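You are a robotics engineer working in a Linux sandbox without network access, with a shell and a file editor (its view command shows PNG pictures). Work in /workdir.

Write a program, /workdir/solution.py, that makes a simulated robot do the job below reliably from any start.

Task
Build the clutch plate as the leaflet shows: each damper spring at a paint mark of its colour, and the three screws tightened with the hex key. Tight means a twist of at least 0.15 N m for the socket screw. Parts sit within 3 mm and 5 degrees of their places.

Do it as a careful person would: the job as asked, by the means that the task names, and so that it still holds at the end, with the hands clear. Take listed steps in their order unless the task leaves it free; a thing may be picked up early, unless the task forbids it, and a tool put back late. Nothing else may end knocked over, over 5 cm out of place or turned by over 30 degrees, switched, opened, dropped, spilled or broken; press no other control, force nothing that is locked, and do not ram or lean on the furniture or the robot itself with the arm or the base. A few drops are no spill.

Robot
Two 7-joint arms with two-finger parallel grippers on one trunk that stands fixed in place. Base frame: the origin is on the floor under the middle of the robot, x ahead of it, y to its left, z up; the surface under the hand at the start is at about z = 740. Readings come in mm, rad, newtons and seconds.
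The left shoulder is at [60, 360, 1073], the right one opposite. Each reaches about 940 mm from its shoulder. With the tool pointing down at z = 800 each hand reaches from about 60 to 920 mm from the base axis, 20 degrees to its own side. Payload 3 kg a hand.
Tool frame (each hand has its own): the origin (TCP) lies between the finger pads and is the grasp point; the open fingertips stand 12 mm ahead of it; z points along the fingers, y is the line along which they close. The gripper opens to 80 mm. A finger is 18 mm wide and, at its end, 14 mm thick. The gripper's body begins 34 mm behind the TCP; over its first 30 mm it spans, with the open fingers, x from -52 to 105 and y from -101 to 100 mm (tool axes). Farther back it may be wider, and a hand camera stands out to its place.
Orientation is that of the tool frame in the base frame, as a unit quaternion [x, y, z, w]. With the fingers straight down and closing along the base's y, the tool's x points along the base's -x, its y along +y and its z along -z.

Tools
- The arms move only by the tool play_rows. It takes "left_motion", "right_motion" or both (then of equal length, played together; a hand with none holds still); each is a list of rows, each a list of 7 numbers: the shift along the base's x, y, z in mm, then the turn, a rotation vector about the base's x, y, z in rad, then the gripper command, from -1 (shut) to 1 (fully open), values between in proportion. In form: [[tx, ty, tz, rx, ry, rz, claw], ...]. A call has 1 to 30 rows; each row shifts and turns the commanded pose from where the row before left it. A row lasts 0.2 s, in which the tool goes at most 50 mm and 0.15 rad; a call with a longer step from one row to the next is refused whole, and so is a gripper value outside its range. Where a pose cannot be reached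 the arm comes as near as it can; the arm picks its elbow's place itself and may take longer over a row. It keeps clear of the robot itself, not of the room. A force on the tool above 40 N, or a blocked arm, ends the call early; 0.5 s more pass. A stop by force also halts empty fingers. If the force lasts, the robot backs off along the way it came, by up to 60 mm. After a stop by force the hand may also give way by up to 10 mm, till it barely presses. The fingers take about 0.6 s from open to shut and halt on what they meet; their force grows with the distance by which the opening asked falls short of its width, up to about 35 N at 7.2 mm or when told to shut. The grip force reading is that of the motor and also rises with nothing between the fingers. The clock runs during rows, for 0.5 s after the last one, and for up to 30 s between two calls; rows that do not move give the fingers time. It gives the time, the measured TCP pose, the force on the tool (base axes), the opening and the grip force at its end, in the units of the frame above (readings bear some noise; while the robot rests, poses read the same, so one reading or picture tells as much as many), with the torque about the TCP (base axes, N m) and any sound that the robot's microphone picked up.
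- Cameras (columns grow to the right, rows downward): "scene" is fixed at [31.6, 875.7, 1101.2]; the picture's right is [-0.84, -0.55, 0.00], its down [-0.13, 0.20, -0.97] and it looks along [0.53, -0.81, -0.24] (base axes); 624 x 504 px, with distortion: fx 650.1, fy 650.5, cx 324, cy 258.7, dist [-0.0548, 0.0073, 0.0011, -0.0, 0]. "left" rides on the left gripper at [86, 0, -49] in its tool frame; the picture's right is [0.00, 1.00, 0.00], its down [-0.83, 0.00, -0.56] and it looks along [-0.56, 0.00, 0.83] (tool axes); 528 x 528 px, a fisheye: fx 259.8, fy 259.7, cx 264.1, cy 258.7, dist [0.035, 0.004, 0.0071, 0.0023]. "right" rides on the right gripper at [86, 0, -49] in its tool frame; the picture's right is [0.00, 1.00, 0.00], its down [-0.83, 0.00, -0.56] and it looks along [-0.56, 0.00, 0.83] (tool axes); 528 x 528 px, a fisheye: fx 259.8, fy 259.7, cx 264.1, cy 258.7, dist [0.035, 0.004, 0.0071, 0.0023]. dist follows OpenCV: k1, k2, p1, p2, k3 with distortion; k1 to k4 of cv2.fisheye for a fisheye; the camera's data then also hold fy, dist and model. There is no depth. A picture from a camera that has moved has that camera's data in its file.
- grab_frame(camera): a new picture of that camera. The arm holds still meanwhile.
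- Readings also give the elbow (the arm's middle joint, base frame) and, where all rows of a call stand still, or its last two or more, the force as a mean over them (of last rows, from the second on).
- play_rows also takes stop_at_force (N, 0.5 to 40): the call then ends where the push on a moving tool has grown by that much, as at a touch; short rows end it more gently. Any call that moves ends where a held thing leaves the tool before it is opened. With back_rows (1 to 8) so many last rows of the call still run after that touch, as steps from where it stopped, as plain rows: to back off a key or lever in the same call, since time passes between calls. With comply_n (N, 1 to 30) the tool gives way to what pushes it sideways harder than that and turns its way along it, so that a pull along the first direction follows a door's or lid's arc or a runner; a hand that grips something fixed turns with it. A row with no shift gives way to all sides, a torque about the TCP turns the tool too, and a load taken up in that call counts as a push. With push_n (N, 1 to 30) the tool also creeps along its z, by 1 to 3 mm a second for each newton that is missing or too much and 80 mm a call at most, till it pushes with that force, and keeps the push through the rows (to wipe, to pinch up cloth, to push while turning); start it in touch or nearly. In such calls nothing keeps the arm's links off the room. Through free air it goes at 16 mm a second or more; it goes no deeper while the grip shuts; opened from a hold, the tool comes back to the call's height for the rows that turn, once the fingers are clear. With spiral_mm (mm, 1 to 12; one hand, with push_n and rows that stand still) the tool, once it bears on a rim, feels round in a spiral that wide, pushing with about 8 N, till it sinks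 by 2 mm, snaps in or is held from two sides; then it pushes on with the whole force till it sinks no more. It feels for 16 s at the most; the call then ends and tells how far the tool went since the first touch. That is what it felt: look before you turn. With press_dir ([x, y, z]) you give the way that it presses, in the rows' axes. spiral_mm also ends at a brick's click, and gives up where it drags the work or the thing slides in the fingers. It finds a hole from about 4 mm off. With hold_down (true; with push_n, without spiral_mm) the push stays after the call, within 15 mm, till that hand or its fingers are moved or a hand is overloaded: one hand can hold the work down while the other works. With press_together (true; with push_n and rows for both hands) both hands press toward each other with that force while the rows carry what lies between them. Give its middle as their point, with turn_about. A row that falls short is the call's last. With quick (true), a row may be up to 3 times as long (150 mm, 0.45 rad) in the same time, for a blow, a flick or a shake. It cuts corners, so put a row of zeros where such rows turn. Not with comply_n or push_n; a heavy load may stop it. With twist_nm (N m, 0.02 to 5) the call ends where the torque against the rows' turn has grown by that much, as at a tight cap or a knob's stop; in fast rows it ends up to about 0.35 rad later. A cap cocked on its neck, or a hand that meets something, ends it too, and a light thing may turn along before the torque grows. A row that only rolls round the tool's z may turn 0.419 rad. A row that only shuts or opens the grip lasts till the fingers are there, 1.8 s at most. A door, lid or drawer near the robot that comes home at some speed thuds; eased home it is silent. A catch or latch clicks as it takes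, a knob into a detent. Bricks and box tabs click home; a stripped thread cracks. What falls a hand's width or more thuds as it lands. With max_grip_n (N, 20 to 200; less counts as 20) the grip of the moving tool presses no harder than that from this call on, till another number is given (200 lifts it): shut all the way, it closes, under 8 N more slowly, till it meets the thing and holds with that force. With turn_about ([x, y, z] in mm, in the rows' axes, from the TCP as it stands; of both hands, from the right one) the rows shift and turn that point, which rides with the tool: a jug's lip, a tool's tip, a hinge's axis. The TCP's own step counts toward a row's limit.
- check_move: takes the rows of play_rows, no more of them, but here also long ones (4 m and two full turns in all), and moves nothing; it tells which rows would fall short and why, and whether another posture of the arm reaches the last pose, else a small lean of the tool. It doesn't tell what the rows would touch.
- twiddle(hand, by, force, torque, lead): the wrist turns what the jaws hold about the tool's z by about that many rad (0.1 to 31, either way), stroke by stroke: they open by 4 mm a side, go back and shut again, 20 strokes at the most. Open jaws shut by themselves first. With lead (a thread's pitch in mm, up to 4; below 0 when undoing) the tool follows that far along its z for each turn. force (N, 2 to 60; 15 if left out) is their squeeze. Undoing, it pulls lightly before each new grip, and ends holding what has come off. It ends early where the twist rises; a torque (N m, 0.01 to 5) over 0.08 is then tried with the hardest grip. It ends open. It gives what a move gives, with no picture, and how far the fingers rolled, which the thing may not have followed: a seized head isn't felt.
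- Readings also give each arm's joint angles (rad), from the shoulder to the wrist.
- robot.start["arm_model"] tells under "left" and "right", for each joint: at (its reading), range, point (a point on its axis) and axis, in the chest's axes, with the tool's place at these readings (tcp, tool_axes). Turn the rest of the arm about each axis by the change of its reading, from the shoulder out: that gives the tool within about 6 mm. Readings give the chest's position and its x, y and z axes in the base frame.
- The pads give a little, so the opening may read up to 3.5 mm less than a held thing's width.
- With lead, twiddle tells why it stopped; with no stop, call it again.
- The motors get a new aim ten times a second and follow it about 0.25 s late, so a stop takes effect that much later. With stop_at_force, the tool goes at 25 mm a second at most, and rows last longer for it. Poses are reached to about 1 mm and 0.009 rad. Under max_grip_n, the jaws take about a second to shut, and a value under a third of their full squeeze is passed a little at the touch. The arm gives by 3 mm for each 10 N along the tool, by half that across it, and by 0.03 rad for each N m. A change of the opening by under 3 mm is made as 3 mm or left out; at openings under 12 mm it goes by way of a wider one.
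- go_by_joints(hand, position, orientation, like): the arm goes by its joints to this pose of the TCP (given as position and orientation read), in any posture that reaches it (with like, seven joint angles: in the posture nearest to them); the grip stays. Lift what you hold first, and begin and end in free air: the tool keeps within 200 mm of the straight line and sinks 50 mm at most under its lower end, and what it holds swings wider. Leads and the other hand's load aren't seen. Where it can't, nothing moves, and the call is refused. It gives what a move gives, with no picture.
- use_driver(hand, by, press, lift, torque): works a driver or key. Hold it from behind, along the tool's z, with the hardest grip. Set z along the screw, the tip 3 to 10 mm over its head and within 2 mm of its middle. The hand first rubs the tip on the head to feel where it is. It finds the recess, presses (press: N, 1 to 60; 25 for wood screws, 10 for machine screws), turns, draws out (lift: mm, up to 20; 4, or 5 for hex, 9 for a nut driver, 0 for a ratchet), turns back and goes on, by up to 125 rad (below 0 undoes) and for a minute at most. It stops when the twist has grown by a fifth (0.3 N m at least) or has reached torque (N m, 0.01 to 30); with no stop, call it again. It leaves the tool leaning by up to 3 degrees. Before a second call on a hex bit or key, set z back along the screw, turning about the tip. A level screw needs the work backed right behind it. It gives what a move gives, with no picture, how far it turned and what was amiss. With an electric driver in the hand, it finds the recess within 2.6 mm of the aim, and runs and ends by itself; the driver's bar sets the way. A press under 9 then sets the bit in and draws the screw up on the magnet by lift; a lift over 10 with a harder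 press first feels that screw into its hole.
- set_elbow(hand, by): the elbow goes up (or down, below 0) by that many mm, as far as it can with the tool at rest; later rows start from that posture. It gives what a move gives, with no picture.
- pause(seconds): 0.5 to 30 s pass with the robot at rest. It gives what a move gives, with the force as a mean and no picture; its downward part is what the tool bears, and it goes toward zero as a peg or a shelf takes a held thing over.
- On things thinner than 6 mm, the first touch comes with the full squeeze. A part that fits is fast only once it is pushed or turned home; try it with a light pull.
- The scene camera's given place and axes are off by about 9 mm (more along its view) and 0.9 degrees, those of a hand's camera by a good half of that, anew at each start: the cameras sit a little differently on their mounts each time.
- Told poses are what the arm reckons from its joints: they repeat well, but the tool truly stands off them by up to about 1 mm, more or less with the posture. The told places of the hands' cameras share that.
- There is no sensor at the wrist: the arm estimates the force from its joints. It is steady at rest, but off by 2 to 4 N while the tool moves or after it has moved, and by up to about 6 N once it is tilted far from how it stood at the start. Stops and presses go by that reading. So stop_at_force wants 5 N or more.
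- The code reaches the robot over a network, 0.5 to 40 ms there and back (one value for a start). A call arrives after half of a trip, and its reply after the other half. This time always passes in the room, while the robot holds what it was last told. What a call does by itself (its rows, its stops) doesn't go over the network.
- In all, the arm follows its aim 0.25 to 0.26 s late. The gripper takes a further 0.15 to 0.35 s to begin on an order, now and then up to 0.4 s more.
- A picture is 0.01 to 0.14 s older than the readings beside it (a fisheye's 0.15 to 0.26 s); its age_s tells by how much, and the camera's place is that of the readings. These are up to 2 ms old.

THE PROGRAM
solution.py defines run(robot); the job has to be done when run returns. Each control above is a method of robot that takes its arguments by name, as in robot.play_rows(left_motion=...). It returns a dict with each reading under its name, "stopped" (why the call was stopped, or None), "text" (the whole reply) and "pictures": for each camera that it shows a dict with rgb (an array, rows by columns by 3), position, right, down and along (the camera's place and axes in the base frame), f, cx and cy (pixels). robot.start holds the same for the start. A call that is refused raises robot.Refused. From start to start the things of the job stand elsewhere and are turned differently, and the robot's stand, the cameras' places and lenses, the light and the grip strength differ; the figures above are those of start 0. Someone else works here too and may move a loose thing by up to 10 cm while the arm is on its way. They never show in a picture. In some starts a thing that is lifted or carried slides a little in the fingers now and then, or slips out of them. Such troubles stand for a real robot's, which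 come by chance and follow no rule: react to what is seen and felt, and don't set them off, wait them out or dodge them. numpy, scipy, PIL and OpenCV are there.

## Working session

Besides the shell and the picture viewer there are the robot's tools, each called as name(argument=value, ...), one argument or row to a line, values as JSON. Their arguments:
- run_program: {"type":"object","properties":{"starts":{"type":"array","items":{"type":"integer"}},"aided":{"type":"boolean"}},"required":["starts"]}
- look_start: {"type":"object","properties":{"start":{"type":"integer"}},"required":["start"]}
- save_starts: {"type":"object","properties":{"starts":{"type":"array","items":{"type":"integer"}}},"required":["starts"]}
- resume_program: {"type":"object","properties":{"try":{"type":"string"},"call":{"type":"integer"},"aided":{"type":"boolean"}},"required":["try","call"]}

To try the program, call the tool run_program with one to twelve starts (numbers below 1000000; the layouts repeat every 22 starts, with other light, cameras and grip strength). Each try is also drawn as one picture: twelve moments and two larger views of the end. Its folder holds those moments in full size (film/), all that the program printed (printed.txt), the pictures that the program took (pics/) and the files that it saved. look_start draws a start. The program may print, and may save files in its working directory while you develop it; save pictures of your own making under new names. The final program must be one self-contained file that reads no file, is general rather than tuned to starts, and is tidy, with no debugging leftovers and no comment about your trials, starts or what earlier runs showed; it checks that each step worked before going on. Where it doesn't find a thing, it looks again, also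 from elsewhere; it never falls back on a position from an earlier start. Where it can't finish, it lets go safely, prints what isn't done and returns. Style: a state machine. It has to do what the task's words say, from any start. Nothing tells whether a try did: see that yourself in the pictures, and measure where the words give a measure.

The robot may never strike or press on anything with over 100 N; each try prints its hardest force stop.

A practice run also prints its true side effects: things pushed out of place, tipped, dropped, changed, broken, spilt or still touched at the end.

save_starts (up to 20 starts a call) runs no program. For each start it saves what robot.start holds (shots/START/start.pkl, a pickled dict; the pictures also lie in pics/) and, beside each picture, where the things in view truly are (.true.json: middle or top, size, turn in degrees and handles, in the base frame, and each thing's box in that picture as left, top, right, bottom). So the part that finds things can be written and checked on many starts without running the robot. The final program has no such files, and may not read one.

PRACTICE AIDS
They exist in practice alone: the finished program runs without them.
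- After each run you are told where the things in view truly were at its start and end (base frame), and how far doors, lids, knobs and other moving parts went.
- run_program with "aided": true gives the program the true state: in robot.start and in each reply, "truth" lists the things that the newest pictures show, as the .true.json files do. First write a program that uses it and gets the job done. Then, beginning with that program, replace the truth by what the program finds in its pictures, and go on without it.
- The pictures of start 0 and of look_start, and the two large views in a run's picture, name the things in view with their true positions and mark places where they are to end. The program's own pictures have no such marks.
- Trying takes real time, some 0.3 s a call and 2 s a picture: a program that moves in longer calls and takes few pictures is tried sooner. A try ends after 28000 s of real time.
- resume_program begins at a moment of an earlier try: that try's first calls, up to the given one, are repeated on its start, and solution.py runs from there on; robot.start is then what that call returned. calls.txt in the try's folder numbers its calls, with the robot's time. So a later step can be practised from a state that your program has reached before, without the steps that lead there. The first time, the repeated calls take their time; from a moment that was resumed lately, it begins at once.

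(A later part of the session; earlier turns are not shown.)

```bash
cd /workdir; cat src/f_arm.py src/e_room.py
```

```text
# ---------------------------------------------------------------- an arm

PARKS = {'left': (400, 470, 1250), 'right': (400, -360, 1370)}
POST_ROOM = 95  # the hand keeps so far from the upright under either shoulder
HEADROOM = 14  # and so high over all that it passes
Choice = namedtuple('Choice', 'cost pose hold part', defaults=[None] * 3)
NO_CHOICE = Choice(np.inf)


def cost_of(choice):
    return choice.cost


class Arm:
    """One arm with its gripper and its camera."""

    def __init__(self, robot, side):
        self.robot, self.side, self.room = robot, side, None
        model, start = robot.start['arm_model'][side], robot.start
        chest = np.array(start['chest axes']).T
        self.pivots = start['chest position'] + np.array(model['point']) @ chest.T
        self.axes = unit(np.array(model['axis']) @ chest.T)
        self.limits, self.zero = np.array(model['range']), np.array(model['at'])
        self.home = frame(start['chest position'] + chest @ model['tcp'],
                          Rotation.from_matrix(chest @ np.array(model['tool_axes']).T).as_rotvec())
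        self.mirror = np.array([model['axis'][0][2], 1] * 4)[:7].round()
        self.note(start)
        self.goal, self.opening = self.pose, 80
        self.mount, self.gain = inverse(self.pose) @ told_pose(start['pictures'][side]), 1.0
        self.disc = None  # the disc as this arm sees it
        self.load = None  # the part in the jaws, with its pose in the tool frame
        self.failures = []  # poses that were tried in vain

    def note(self, reply):
        self.stopped = reply.get('stopped')
        turn = Rotation.from_quat(reply[self.side + '_orientation']).as_rotvec()
        self.pose = frame(reply[self.side + '_position'], turn)
        self.joints = np.array(reply[self.side + '_joint angles'])
        self.width, self.elbow = reply[self.side + '_width'], np.array(reply[self.side + '_elbow'])

    # ---- kinematics

    def reach(self, joints):
        """The tool's pose at these joint angles."""
        pose = np.eye(4)
        for pivot, axis, angle in zip(self.pivots, self.axes, joints - self.zero):
            pose = pose @ frame(pivot, axis * angle) @ frame(-pivot)
        return pose @ self.home

    def postures(self, pose):
        """Joint angles that give the pose, over the range of the last joint, and how strained each is.

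        Only postures with the elbow on top count: those are the ones that the arm keeps by itself."""
        x, y, z, p = pose[:3].T
        q7 = np.linspace(*self.limits[6], 230) * self.mirror[6]
        u = np.outer(np.sin(q7), y) - np.outer(np.cos(q7), x)
        v = p - 207 * z - 88 * u - self.pivots[0]
        with np.errstate(invalid='ignore'):
            q4 = 0.467 + np.arccos((dot(v, v) - 326.6 ** 2 - 392.8 ** 2) / (2 * 326.6 * 392.8))
            c4, s4 = np.cos(q4), np.sin(q4)
            along = 384 + 316 * c4 + 82.5 * s4
            q6 = np.arctan2(dot(v, u), v @ z) - np.arccos(along / np.hypot(dot(v, u), v @ z))
        a5 = np.outer(np.cos(q6), z) + np.sin(q6)[:, None] * u
        e5 = (v - along[:, None] * a5) / (82.5 * c4 - 82.5 - 316 * s4)[:, None]
        a4, a6 = np.cross(a5, e5), np.cross(u, z)
        a3 = c4[:, None] * a5 - s4[:, None] * e5
        lean = np.where(dot(np.cross(Z, a3), a4) < 0, -1, 1)
        q1 = np.arctan2(lean * a3[:, 1], lean * a3[:, 0])
        q2 = lean * np.arccos(np.clip(a3[:, 2], -1, 1))
        a2 = heading(q1 + np.pi / 2)
        q3 = np.arctan2(dot(np.cross(a2, a4), a3), dot(a2, a4))
        q5 = np.arctan2(dot(np.cross(a4, a6), a5), dot(a4, a6))
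        joints = np.c_[q1, q2, q3, q4, q5, q6, q7] * self.mirror
        slack = np.c_[joints - self.limits[:, 0], self.limits[:, 1] - joints, q4 - 0.65, joints[:, 6] + 3.5].min(1)
        elbow = self.pivots[0] + 316 * a3 + 82.5 * np.cross(a4, a3)
        gap = elbow[:, 1] - self.room.at((0, WALL), 0)[1]
        strain = q3 ** 2 + q5 ** 2 + 0.12 / np.maximum(slack, 0.01) + (np.maximum(200 - gap, 0) / 40) ** 2
        wrist = v + self.pivots[0]
        clear = (gap > 150) & (wrist[:, 2] > np.where(length(wrist - self.room.at(KEY_STAND, 860)) < 130, 940, 880))
        natural = (np.abs(a4[:, 2]) < 0.05) & (np.abs(q3) < 1.2) & (np.abs(q5) < 1.6)
        return joints, np.where((slack > 0.08) & clear & natural, strain, np.inf)

    def strain(self, pose):
        """How hard it is to reach a pose and to rise from it. Near the shoulder the hand must be able to rise far."""
        posts = self.pivots[0][:2] * [[1, 1], [1, -1]]
        if length(carry(pose, hand_points(24))[:, None, :2] - posts).min() < POST_ROOM:
            return np.inf
        near = length(place_of(pose) - self.pivots[0]) < 600
        return max(self.postures(shifted(pose, lift * Z))[1].min() for lift in (0, 45, 140)[:2 + near])

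    def points(self):
        return hand_with(self.load, max(self.opening, self.width))

    def choose(self, options, points, maps, limit=np.inf):
        """The cheapest pose that the arm reaches and where these points of the hand have room.

        An option may hold a whole stack of poses."""
        stacks = [np.reshape(option.pose, (-1, 4, 4)) for option in options]
        owners, poses = np.repeat(np.arange(len(options)), list(map(len, stacks))), np.vstack(stacks)
        costs = np.hstack([option.cost + 4 * slant_of(stack) for option, stack in zip(options, stacks)])
        costs += sum(4 * ((apart(poses, other) < 4) & (turn_between(poses, other) < 0.2)) for other in self.failures)
        hopeful = np.flatnonzero((costs < limit) & (slant_of(poses) < 1.32))
        samples = points[::37] @ poses[hopeful, :3, :3].transpose(0, 2, 1) + place_of(poses[hopeful])[:, None]
        best = NO_CHOICE
        for index in sorted(hopeful[self.room.headroom(maps[-1][0], samples) > 0.2], key=costs.__getitem__):
            pose, cost = poses[index], costs[index]
            if cost >= limit:
                break
            cloud = carry(pose, points)
            cost += next((crowding for heights, crowding in maps if self.room.headroom(heights, cloud) > 0.2), np.inf)
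            if cost < limit:
                cost += self.strain(pose)
            if cost < limit:
                best, limit = options[owners[index]]._replace(cost=cost, pose=pose), cost
        return best

    def stroke(self, pose, heights):
        """The widest clockwise turn about the upright through the tool: the pose that it begins in, and its angle."""
        poses, joints = [spun(pose, -angle, place_of(pose)) for angle in round_the_clock(36)], np.full((36, 7), np.nan)
        for index, turned_pose in enumerate(poses):
            postures, strains = self.postures(turned_pose)
            if self.strain(turned_pose) < 2.5 and self.room.headroom(heights, carry(turned_pose, hand_points(24))) > 0.2:
                joints[index] = postures[strains.argmin()]
        links = (np.abs(np.roll(joints, -1, 0) - joints).max(1) < 0.4) & (np.abs(joints[:, 6]) < 2.6)
        runs = [np.argmin(np.r_[np.roll(links, -index), False]) for index in range(36)]
        return poses[np.argmax(runs)], max(runs) * np.pi / 18

    # ---- motion

    def play(self, rows, **options):
        for first in range(0, len(rows), 30):
            motion = [[*map(float, row), self.opening / 40 - 1] for row in rows[first:first + 30]]
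            self.note(self.robot.play_rows(**{self.side + '_motion': motion}, **options))
            if self.stopped:
                self.goal = self.pose
                return False
        return True

    def follow(self, poses, **options):
        """Move through the poses, a row each. Tells whether the move ran to its end."""
        rows = [np.r_[place_of(after) - place_of(before), rotation_of(after @ inverse(before))]
                for before, after in zip([self.goal, *poses], poses)]
        self.goal = poses[-1]
        done = self.play(rows, **options)
        if 'push_n' in options:
            self.goal = shifted(self.goal, (self.pose[2, 3] - self.goal[2, 3] - 0.3 * options['push_n']) * Z)
        return done

    def slide(self, pose, step=30.0, **options):
        """Move in a straight line."""
        shift, turn = place_of(pose) - place_of(self.goal), rotation_of(pose @ inverse(self.goal))
        count = int(np.ceil(max(length(shift) / step, length(turn) / 0.14, 1)))
        return self.follow([frame(place_of(self.goal) + share * shift, share * turn) @ frame(-place_of(self.goal)) @ self.goal
                            for share in np.arange(1, count + 1) / count], **options)

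    def turn(self, angle, point, lead=0.0, step=0.14, **options):
        """Turn clockwise about the upright through a point, sinking by the lead for each full turn."""
        count = int(np.ceil(abs(angle) / step))
        return self.follow([shifted(spun(self.goal, -part, point), -lead * part / (2 * np.pi) * Z)
                            for part in angle * np.arange(1, count + 1) / count], **options)

    def glide(self, pose, step=30.0):
        """Move in a straight line through free air."""
        if not self.slide(pose, step) or length(place_of(self.pose) - place_of(pose)) > 5:
            raise Trouble(f'the {self.side} arm did not get to its place')

    def feel(self, pose, force=7.0, step=3.0):
        """Move gently till the hand meets something. Returns the way that was left to go."""
        self.slide(pose, step, stop_at_force=force)
        return length(place_of(self.pose) - place_of(pose))

    def lift(self, height, step=15.0):
        self.glide(shifted(self.goal, height * Z), step)

    def wait(self, seconds):
        self.note(self.robot.pause(seconds=seconds))

    def grip(self, opening):
        if opening != self.opening:
            self.opening = opening
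            self.play([np.zeros(6)])

    def travel(self, pose):
        """Go to a pose, as low as the things on the way allow.

        A load is carried in slow rows, unless the arm folds up: rows would then swing the elbow out."""
        if apart(pose, self.goal) < 2 and turn_between(pose, self.goal) < 0.05:
            return self.glide(pose, 20)
        if abs(self.joints[2]) > 1.7:
            self.untwist()
        heights = self.room.heights(18, self.room.loose)
        start, end, first, last = self.route(pose, heights)
        self.failures.append(pose)
        gently = self.load and max(slant_of(start), slant_of(end)) < 0.6 and last[1] > 0.2
        if not gently:
            self.climb(start)
        if gently or not self.swing(end, last):
            self.trace(self.way(start, end, first, last), pose, heights)
            if np.abs(self.joints - last).max() > 0.6 or length(place_of(self.pose) - place_of(self.goal)) > 5:
                self.slide(end, 20)
                self.swing(end, last)
        if length(place_of(self.pose) - place_of(pose)) > 1.5:
            self.glide(pose, 20)
        self.failures.pop()

    def climb(self, pose):
        if pose[2, 3] > self.goal[2, 3] + 1:
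            self.glide(pose, 20)

    def raise_elbow(self):
        """Draw the elbow up and away if it has swung towards the wall."""
        if self.elbow[1] < self.room.at((0, WALL), 0)[1] + 130:
            self.note(self.robot.set_elbow(hand=self.side, by=100))

    def untwist(self):
        """Bring a twisted upper arm back to its usual posture, high up where the hand has room to swing."""
        pose = hand_pose((520, PARKS[self.side][1] / 2, 1150))
        postures, strains = self.postures(pose)
        self.slide(raised(self.goal, 1050))
        self.slide(shifted(self.goal, place_of(pose) - place_of(self.goal)))
        self.swing(pose, postures[strains.argmin()])

    def route(self, pose, heights):
        """The lowest free way by the joints to a pose: its two ends, and the joint angles there."""
        start, first, end, last, points = self.goal, self.joints, None, None, self.points()
        for level in range(780, 1200, 20):
            (starts, early), (ends, late) = (self.postures(raised(each, level)) for each in (self.goal, pose))
            if level > self.goal[2, 3] and early.min() < np.inf:
                start, first = raised(self.goal, level), starts[np.nanargmin(early + length(starts - self.joints) ** 2)]
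            if late.min() < np.inf:
                end, last = raised(pose, level), ends[late.argmin()]
            if end is not None and all(self.room.headroom(heights, carry(self.reach(joints), points)) > HEADROOM
                                       for joints in np.linspace(first, last, 16)):
                return start, end, first, last
        self.failures.append(pose)
        raise Missed(f'the {self.side} arm has no free way')

    def swing(self, pose, joints):
        """Go to a pose by the joints. Tells whether the robot found a way."""
        turn = Rotation.from_matrix(pose[:3, :3]).as_quat()
        try:
            self.note(self.robot.go_by_joints(hand=self.side, position=place_of(pose).tolist(),
                                              orientation=turn.tolist(), like=joints.tolist()))
        except self.robot.Refused:
            return False
        self.goal = self.pose if self.stopped else pose
        if self.stopped:
            raise Trouble(f'the {self.side} arm was stopped on its way')
        return True

    def way(self, start, end, first, last):
        """The poses that the tool goes through between two postures."""
        errors = [inverse(self.reach(joints)) @ pose for joints, pose in ((first, start), (last, end))]
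        errors = [np.r_[place_of(error), 100 * rotation_of(error)] for error in errors]
        return np.array([moved(self.reach(joints), error)
                         for joints, error in zip(np.linspace(first, last, 300), np.linspace(*errors, 300))])

    def trace(self, poses, goal, heights):
        """Follow a way in short rows, climbing only where something stands, so that what slips does not fall far."""
        steps = np.maximum(length(np.diff(place_of(poses), axis=0)) / 24, turn_between(poses[1:], poses[:-1]) / 0.12)
        rows, points = np.r_[0, np.cumsum(steps)], self.points()
        spare = np.minimum([self.room.headroom(heights, carry(pose, points)) - HEADROOM for pose in poses],
                           poses[:, 2, 3] - np.linspace(self.goal[2, 3], goal[2, 3], len(poses)))
        poses[:, 2, 3] -= (spare + 15 * np.abs(rows - rows[:, None])).min(1)
        self.climb(poses[0])
        if not self.follow([*poses[1:][np.diff(rows // 1) > 0], poses[-1]]):
            raise Trouble(f'the {self.side} arm was stopped on its way')

    def park(self):
        self.travel(hand_pose(PARKS[self.side]))

    # ---- sight

    def look(self):
        self.wait(0.5)
        picture = self.robot.grab_frame(camera=self.side)['pictures'][self.side]
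        return View(picture, self.pose @ self.mount, self.gain)

    def look_at(self, point, height, yaw=0.0, insist=0.3, slant=0.2, aside=0.0):
        """Take a picture of a point from a height; slant and aside set the camera off, as shares of the height."""
        options = []
        for turn in wrapped(round_the_clock(12)):
            sight = carry(frame(turn=(yaw + turn) * Z), (slant, aside, -1))
            for pitch, roll, _ in [0 * Z, *0.2 * heading(round_the_clock(8)), *0.4 * heading(round_the_clock(8))]:
                pose = hand_pose(point - height * sight, yaw + turn, pitch, roll) @ frame(-place_of(self.mount))
                askew = np.arccos(min(1, unit(sight) @ (pose @ self.mount)[:3, 2]))
                cost = insist * abs(turn) + 2 * np.hypot(pitch, roll) + 20 * max(0, askew - 0.55)
                options += [Choice(cost + back / 25, shifted(pose, -back * sight)) for back in (0, 50)]
        pose = self.choose(options, self.points(), self.room.maps(self.room.loose, [20])).pose
        if pose is None:
            raise Missed(f'the {self.side} camera cannot be brought there')
        self.travel(pose)
        return self.look()


# ---------------------------------------------------------------- room to move

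BOARD = ((-174, -392), (152, 392))
TABLE_EDGE, WALL = -221, -615
PEGS = [(-74, y) for y in (-190, -265, -340)]
CUPS = [(-142, y) for y in (-180, -228, -276)]
FIXTURES = [((0, 0), DISC_RADIUS, DISC_LEVEL), ((0, 0), 15, 824), (KEY_STAND, 11, 785),
            *[(FACING_RADIUS * way[:2], 22.5, FACING_LEVEL) for way in heading(round_the_clock(48))],
            *[(POST_RADIUS * heading(angle)[:2], 7, 791.8) for angle in THIRDS],
            *[(peg, 24, 760.3) for peg in PEGS], *[(peg, 17, 767) for peg in PEGS], *[(cup, 10, 765) for cup in CUPS]]


@lru_cache(maxsize=None)
def hand_points(opening, closing=0):
    """Points that fill the hand, whose jaws may close by so much.

    They come from boxes in the tool frame: (x from, to, y from, to, z from, to, spacing)."""
    gap = opening / 2
    boxes = [(-half, half, *sorted([side * (gap - closing / 2), side * (gap + thick)]), *span, 3)
             for side in (-1, 1) for half, thick, span in ((9, 14, (-8, 12)), (11, 28, (-34, -8)))]
    boxes += [(-23, 23, -103, 103, -60, -33, 9), (-29, 29, -103, 103, -98, -60, 9), (-33, 33, -105, 105, -150, -98, 11),
              (-54, -28, -27, 27, -92, -50, 9), (28, 80, -9, 9, -108, -68, 9), (76, 116, -16, 16, -92, -52, 9),
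              (-46, 46, -46, 46, -260, -105, 13)]
    clouds = []
    for x0, x1, y0, y1, z0, z1, spacing in boxes:
        ticks = [np.linspace(a, b, int((b - a) / step) + 2) for a, b, step in
                 ((x0, x1, spacing), (y0, y1, spacing), (z0, z1, 2 * spacing))]
        clouds.append(np.stack(np.meshgrid(*ticks), -1).reshape(-1, 3))
    return np.vstack(clouds)


def hand_with(load, opening):
    """The hand and its load as points in the tool frame."""
    points = hand_points(round(opening))
    return np.vstack([points, carry(load.pose, load.kind.shape.hull)]) if load else points


class Room:
    """The heights of all that stands on the table, on a grid of 1 mm round the disc."""

    CORNER, SIZE = np.array([-450, -800]), (1000, 1600)

    def __init__(self, disc):
        self.disc = disc
        self.built, self.loose = [Part(KEY, disc @ KEY_IN_STAND)], []

    def at(self, place, level):
        """A place on the board in the base frame."""
        return np.r_[carry(self.disc, np.r_[place, 0])[:2], level]

    def holes(self):
        """The poses of a screw that stands in a cup or, not yet turned, in a post."""
        places = [self.at(cup, 763.3) for cup in CUPS] + [self.at(POST_RADIUS * heading(a)[:2], 800.3) for a in THIRDS]
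        return [frame(place) @ UPRIGHT for place in places]

    def others(self, pose):
        """The loose parts but for the one at this pose."""
        return [part for part in self.loose if apart(part.pose, pose) > 9]

    def cells(self, points):
        cells = carry(inverse(self.disc), points)[..., :2] - self.CORNER
        return np.clip(cells.round().astype(int), 0, np.array(self.SIZE) - 1)

    def heights(self, margin=0, parts=()):
        """The map with the fixtures, the built and the given parts, all widened by the margin."""
        heights = np.full(self.SIZE, TABLE_LEVEL, np.float32)
        (x0, y0), (x1, y1) = np.array(BOARD) + [[-margin], [margin]] - self.CORNER
        heights[x0:x1, y0:y1] = BOARD_LEVEL
        xs, ys = (np.arange(size) + corner for size, corner in zip(self.SIZE, self.CORNER))
        heights[:, np.abs(ys + 40) < 290 + margin] += np.clip(3 * (xs - 165 + margin), 0, 265)[:, None]
        heights[:, ys < WALL + 10 + margin] = 3000
        blocks = [circle(radius, self.at(place, top))[:, :3] for place, radius, top in FIXTURES]
        blocks += [carry(part.pose, block) for part in (*self.built, *parts) for block in part.kind.shape.blocks]
        for block in sorted(blocks, key=lambda block: block[:, 2].max()):
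            outline = cv2.convexHull(self.cells(block)[:, ::-1].astype(np.int32))
            cv2.fillConvexPoly(heights, outline, block[:, 2].max())
            cv2.polylines(heights, [outline], True, block[:, 2].max(), max(1, 2 * margin))
        return heights

    def maps(self, parts=(), margins=(8, 4, 2, 1)):
        """Maps with ever smaller margins, each with a cost for the crowding."""
        return [(self.heights(margin, parts), 4 / margin ** 1.5) for margin in margins]

    def under(self, heights, points):
        cells = self.cells(points)
        return heights[cells[..., 0], cells[..., 1]]

    def headroom(self, heights, points):
        return (points[..., 2] - self.under(heights, points)).min(-1)

    def ground(self, point):
        """The point at the level on which things lie around it."""
        return np.r_[point[:2], np.median(self.under(self.heights(), point + 100 * heading(round_the_clock(24))))]

    def settled(self, part, eye):
        """The part moved along the line of sight to where it rests on what lies under it."""
        heights, pose = self.heights(), part.pose
        for _ in range(2):
            level = np.percentile(self.under(heights, carry(pose, part.kind.shape.hull)), 70)
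            pose = along_sight(pose, eye, level + part.kind.rest)
        return Part(part.kind, pose)

    def surfaces(self, part):
        """The levels on which the lowest point of a part may lie."""
        radius = length(part.kind.shape.hull[:, :2]).max() + 6
        around = np.vstack([place_of(part.pose) + r * heading(round_the_clock(24)) for r in (0, radius / 2, radius)])
        levels, counts = np.unique(self.under(self.heights(), around), return_counts=True)
        return levels[counts > 2]

    def seated(self, part):
        """The part moved onto the surface that it all but touches, if there is one."""
        gaps = self.surfaces(part) - carry(part.pose, part.kind.shape.hull)[:, 2].min()
        gap = min(gaps, key=abs, default=np.inf)
        return Part(part.kind, shifted(part.pose, gap * Z)) if abs(gap) < 2.5 else part

    def way_out(self, part):
        """The shift that draws a part out from under the disc's rim."""
        points = carry(inverse(self.disc) @ part.pose, part.kind.shape.hull)
        depth = DISC_RADIUS + 5 - length(points[points[:, 2] < -9, :2]).min(initial=np.inf)
        return max(depth, 0) * unit((place_of(part.pose) - place_of(self.disc)) * (1, 1, 0))


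def along_sight(pose, eye, level):
    sight = place_of(pose) - eye
    return shifted(pose, sight * (level - pose[2, 3]) / sight[2])
```

```bash
cd /workdir; cat src/a_head.py src/d_parts.py
```

```text
"""Builds the clutch plate: washer, hub, springs, washer, preload ring, cover and three screws.

Lengths are in mm and angles in rad. A pose is a 4 x 4 matrix in the base frame. Places on the
assembly board are given from the middle of the clutch disc's top face."""

from collections import namedtuple
from contextlib import suppress
from functools import lru_cache
from itertools import takewhile

import cv2
import numpy as np
from numpy.lib.stride_tricks import sliding_window_view
from scipy import ndimage
from scipy.optimize import least_squares
from scipy.spatial.transform import Rotation

X, Y, Z = np.eye(3)


class Trouble(Exception):
    """A step did not work."""


class Missed(Trouble):
    """A thing was not seen or cannot be reached; nothing has been touched."""


# ---------------------------------------------------------------- geometry

def frame(position=(0, 0, 0), turn=(0, 0, 0)):
    """Pose from a position and a rotation vector."""
    pose = np.eye(4)
    pose[:3, :3] = cv2.Rodrigues(np.array(turn, float))[0]
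    pose[:3, 3] = position
    return pose


def inverse(pose):
    return np.linalg.inv(pose)


def carry(pose, points):
    return np.asarray(points) @ pose[:3, :3].T + pose[:3, 3]


def place_of(pose):
    return pose[..., :3, 3]


def rotation_of(pose):
    return Rotation.from_matrix(pose[:3, :3]).as_rotvec()


def shifted(pose, shift):
    return frame(shift) @ pose


def raised(pose, level):
    return shifted(pose, max(0, level - pose[2, 3]) * Z)


def spun(pose, angle, point):
    """The pose turned about the upright through a point."""
    return frame(point, angle * Z) @ frame(-point) @ pose


def attitude(yaw, rise):
    """Pose whose x axis has this heading and rises by this angle."""
    return frame(turn=yaw * Z) @ frame(turn=-rise * Y)


def slant_of(tool):
    """How far the fingers are from pointing straight down."""
    return np.arccos(np.clip(-tool[..., 2, 2], -1, 1))


def hand_pose(position, yaw=0.0, pitch=0.0, roll=0.0):
    """Tool pose with the fingers down; at yaw 0 the camera is on the robot's side."""
    return frame(position, yaw * Z) @ frame(turn=pitch * Y) @ frame(turn=roll * X) @ frame(turn=np.pi * Y)


def dot(a, b):
    return (a * b).sum(-1)


def length(vector):
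    return np.linalg.norm(vector, axis=-1)


def unit(vector):
    return vector / (length(vector)[..., None] + 1e-12)


def heading(angle):
    angle = np.asarray(angle, float)
    return np.stack([np.cos(angle), np.sin(angle), 0 * angle], -1)


def bearing(vector):
    return np.arctan2(vector[1], vector[0])


def wrapped(angle, period=2 * np.pi):
    return (angle + period / 2) % period - period / 2


def round_the_clock(count):
    return np.arange(count) * 2 * np.pi / count


def apart(a, b):
    """Level distance between two poses."""
    return length((place_of(a) - place_of(b))[..., :2])


def turn_between(a, b):
    return np.arccos(np.clip(((a * b)[..., :3, :3].sum((-1, -2)) - 1) / 2, -1, 1))


# ---------------------------------------------------------------- the parts and the leaflet's steps

COVER_LEVEL, FACING_LEVEL, DISC_LEVEL, BOARD_LEVEL, TABLE_LEVEL = 794.8, 780.3, 778.3, 752.3, 740.3
DISC_RADIUS, FACING_RADIUS = 140, 117.5
SPARE_PLACES = [(x, side * y) for x in (-18, 35, 90) for y in (210, 290) for side in (-1, 1)]
KEY_STAND = (-144, -350)
LEAD = 1.25

# rest: height of the origin over what the part lies on. alike: turns that leave the part the same.
# entry: lift from which it is lowered onto its seat. drop: least lift at which it is let go.
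# leeway: how early it may touch down on its seat, having slid in the jaws.
# pat: the jaws' opening for a pat on the seated part, and the height of its top there over the origin.
# tolerance: how far any point of the seated part may lie from its place.
Kind = namedtuple('Kind', 'name shape side rest holds alike entry drop leeway pat tolerance', defaults=[None, 3.2])
# A way to hold a part: the hand's pose in the part's frame, and the jaws before and in the grip, give or take.
# plunge: how much deeper the fingertips go if nothing stops them.
Hold = namedtuple('Hold', 'cost pose opening width give plunge', defaults=[2.5, 0])
Part = namedtuple('Part', 'kind pose hold', defaults=[None])


def spins(count, axis=Z):
    return np.array([frame(turn=angle * axis) for angle in round_the_clock(count)])


def ring(name, thickness, tint):
    holds = [Hold(cost + 8 * abs(pitch), hand_pose((gap - thickness) * Z, 0, pitch) @ frame(-12 * Z), 68, 57.1, plunge=1.8)
             for cost, gap in ((0, 0.4), (3, 1.4)) for pitch in (0, 0.1, -0.1, 0.2, -0.2)]
    shape = Ring([circle(29.3), circle(-21.8)], thickness, tint, None)
    return Kind(name, shape, 'right', thickness, holds, spins(36), 30, 3, 2.5, (48, 0))


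def spring(name, tint):
    """Taken by its ends, a spring lies centred in the jaws; its sides are the second choice."""
    holds = [Hold(cost + abs(offset) / 2, hand_pose((0, offset, height), np.pi / 2), opening, 34.5)
             for cost, height, opening in ((0, 15, 48), (4, 16.5, 42)) for offset in (0, -3, 3, -6, 6, -8, 8)]
    holds += [Hold(cost + abs(offset) / 6, hand_pose((offset, 0, height)), opening, 18.5)
              for cost, height, opening in ((5, 9, 30), (9, 15.5, 25)) for offset in (0, -6, 6)]
    holds += [Hold(7, hand_pose(0 * Z, 0, pitch) @ frame(-10 * Z), 30, 18.5) for pitch in (0.2, -0.2, 0.4, -0.4)]
    rolls = (0, -0.12, 0.12, -0.24, 0.24, -0.4, 0.4, -0.55, 0.55)
    alike = np.vstack([spins(2) @ frame(turn=roll * X) for roll in rolls])
    return Kind(name, Painted(34, 19.4, tint), 'left', 10, holds, alike, 18, 5.5, 2.5, (0, 9.7))


def boss_holds(height, width):
    return [Hold(0, hand_pose(height * Z, yaw), width + 14, width) for yaw in np.arange(4) * np.pi / 6]


def screw_holds():
    """By the head, at these angles to the screw."""
    return [Hold(cost, frame(6 * X, np.radians(angle - 90) * Y) @ frame((offset, 0, -depth)), 22, 12.2)
            for angle in (0, 10, -10, 20, -20, 32, 45, 56, 63, 69, 74)
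            for cost, offset, depth in ((0, 0, 7), (0.3, 0, 9.3), (2, 3, 9.3), (2, -3, 9.3), (3, 5.5, 9.3), (3, -5.5, 9.3))]


def pinches(screw, pitch):
    """Rough holds from above that take a screw anyhow as it lies, good enough to carry it to a free place."""
    hull, head, holds = carry(screw, SCREW.shape.hull), carry(screw, 6 * X), []
    for yaw in round_the_clock(36):
        closing = heading(yaw + np.pi / 2)
        across = (hull - head) @ closing
        tips = np.r_[head[:2], hull[:, 2].min() + 1.8] + closing * (across.min() + across.max()) / 2
        skew = abs(np.sin(2 * (yaw - bearing(screw[:3, 0])))) * length(screw[:2, 0])
        pose = inverse(screw) @ hand_pose(tips, yaw, pitch)
        for offset in (0, 2.5, -2.5, 5, -5, 7, -7):
            lift = max(0, 9 * abs(pitch) - offset * pitch)
            holds.append(Hold(6 + offset ** 2 / 12 + skew + lift, pose @ frame((offset, 0, -12 - lift)), 28, 14, 9.5))
    return holds


def key_holds():
    """By the handle, at slants at which it does not hide the tip from the camera."""
    slants = [0 * Z, *[slant * way for slant in (0.17, 0.28, 0.38) for way in heading(round_the_clock(8))]]
    return [Hold(4 * length(slant), hand_pose(0 * Z, 0, *slant[:2]), 34, 15.2) for slant in slants if slant[0] < 0.13]


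WASHER = ring('friction washer', 3, RED)
BLUE_RING = ring('preload ring', 2, BLUE)
RED_SPRING, YELLOW_SPRING = spring('red spring', RED), spring('yellow spring', YELLOW)
HUB = Kind('hub', Plate(hub_rims(), 6, STEEL, 3, (21.5, 26)), 'left', 6, boss_holds(17, 43), spins(3), 48, 0, 8.5, (50, 0))
COVER = Kind('cover', Plate(cover_rims(), 2.5, STEEL, 3, (26, 11.5)), 'right', 2.5, boss_holds(13.5, 51.9),
             spins(3), 34, 0, 8.5, (58, 0))
SCREW = Kind('screw', Screw((-9.7, 2, 3.8), *SCREW_HEAD.sections), 'right', 10, screw_holds(), spins(36, X), 11, 0, 3.4)
KEY = Kind('hex key', Key(), 'right', KEY_LENGTH, key_holds(), spins(2), 55, 0, 12, tolerance=14)
KEY_IN_STAND = frame((*KEY_STAND, BOARD_LEVEL + KEY_LENGTH - DISC_LEVEL), np.pi / 2 * Z)


def leaflet(colours):
    """The parts in their order with their seats; colours tells which spring each paint mark asks for."""
    springs = [Part(kind, frame(WINDOW_RADIUS * heading(angle) + 6 * Z, (angle + np.pi / 2) * Z))
               for kind in (RED_SPRING, YELLOW_SPRING) for angle, mark in zip(SIXTHS, colours) if mark is kind]
    screws = [Part(SCREW, frame(POST_RADIUS * heading(angle) + 22 * Z) @ UPRIGHT) for angle in THIRDS]
    return [Part(WASHER, frame(3 * Z)), Part(HUB, frame(9 * Z)), *springs, Part(WASHER, frame(12 * Z)),
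            Part(BLUE_RING, frame(14 * Z)), Part(COVER, frame(16.5 * Z)), *screws, Part(KEY, KEY_IN_STAND)]


def resting(kind, place, turn, level):
    """The pose in which a part, so turned, just touches a surface."""
    return frame((*place[:2], level - carry(turn, kind.shape.hull)[:, 2].min())) @ turn


def stands():
    """Poses of a screw that stands on its tip on the disc's facing."""
    return [(6, resting(SCREW, FACING_RADIUS * heading(angle), UPRIGHT, FACING_LEVEL - DISC_LEVEL))
            for angle in np.radians(np.arange(90, 271, 15))]


def beds(kind):
    """Poses in which a part can be laid on the board. A screw is best left with its head towards the robot."""
    rises = (0, 0.27, 0.6, -0.45, -0.65) if kind is SCREW else (0,)
    return [(14 + abs(yaw) + 5 * abs(rise), resting(kind, place, attitude(np.pi + yaw, rise), BOARD_LEVEL - DISC_LEVEL))
            for place in SPARE_PLACES for yaw in (0, -0.8, 0.8, -1.6, 1.6) for rise in rises]
```

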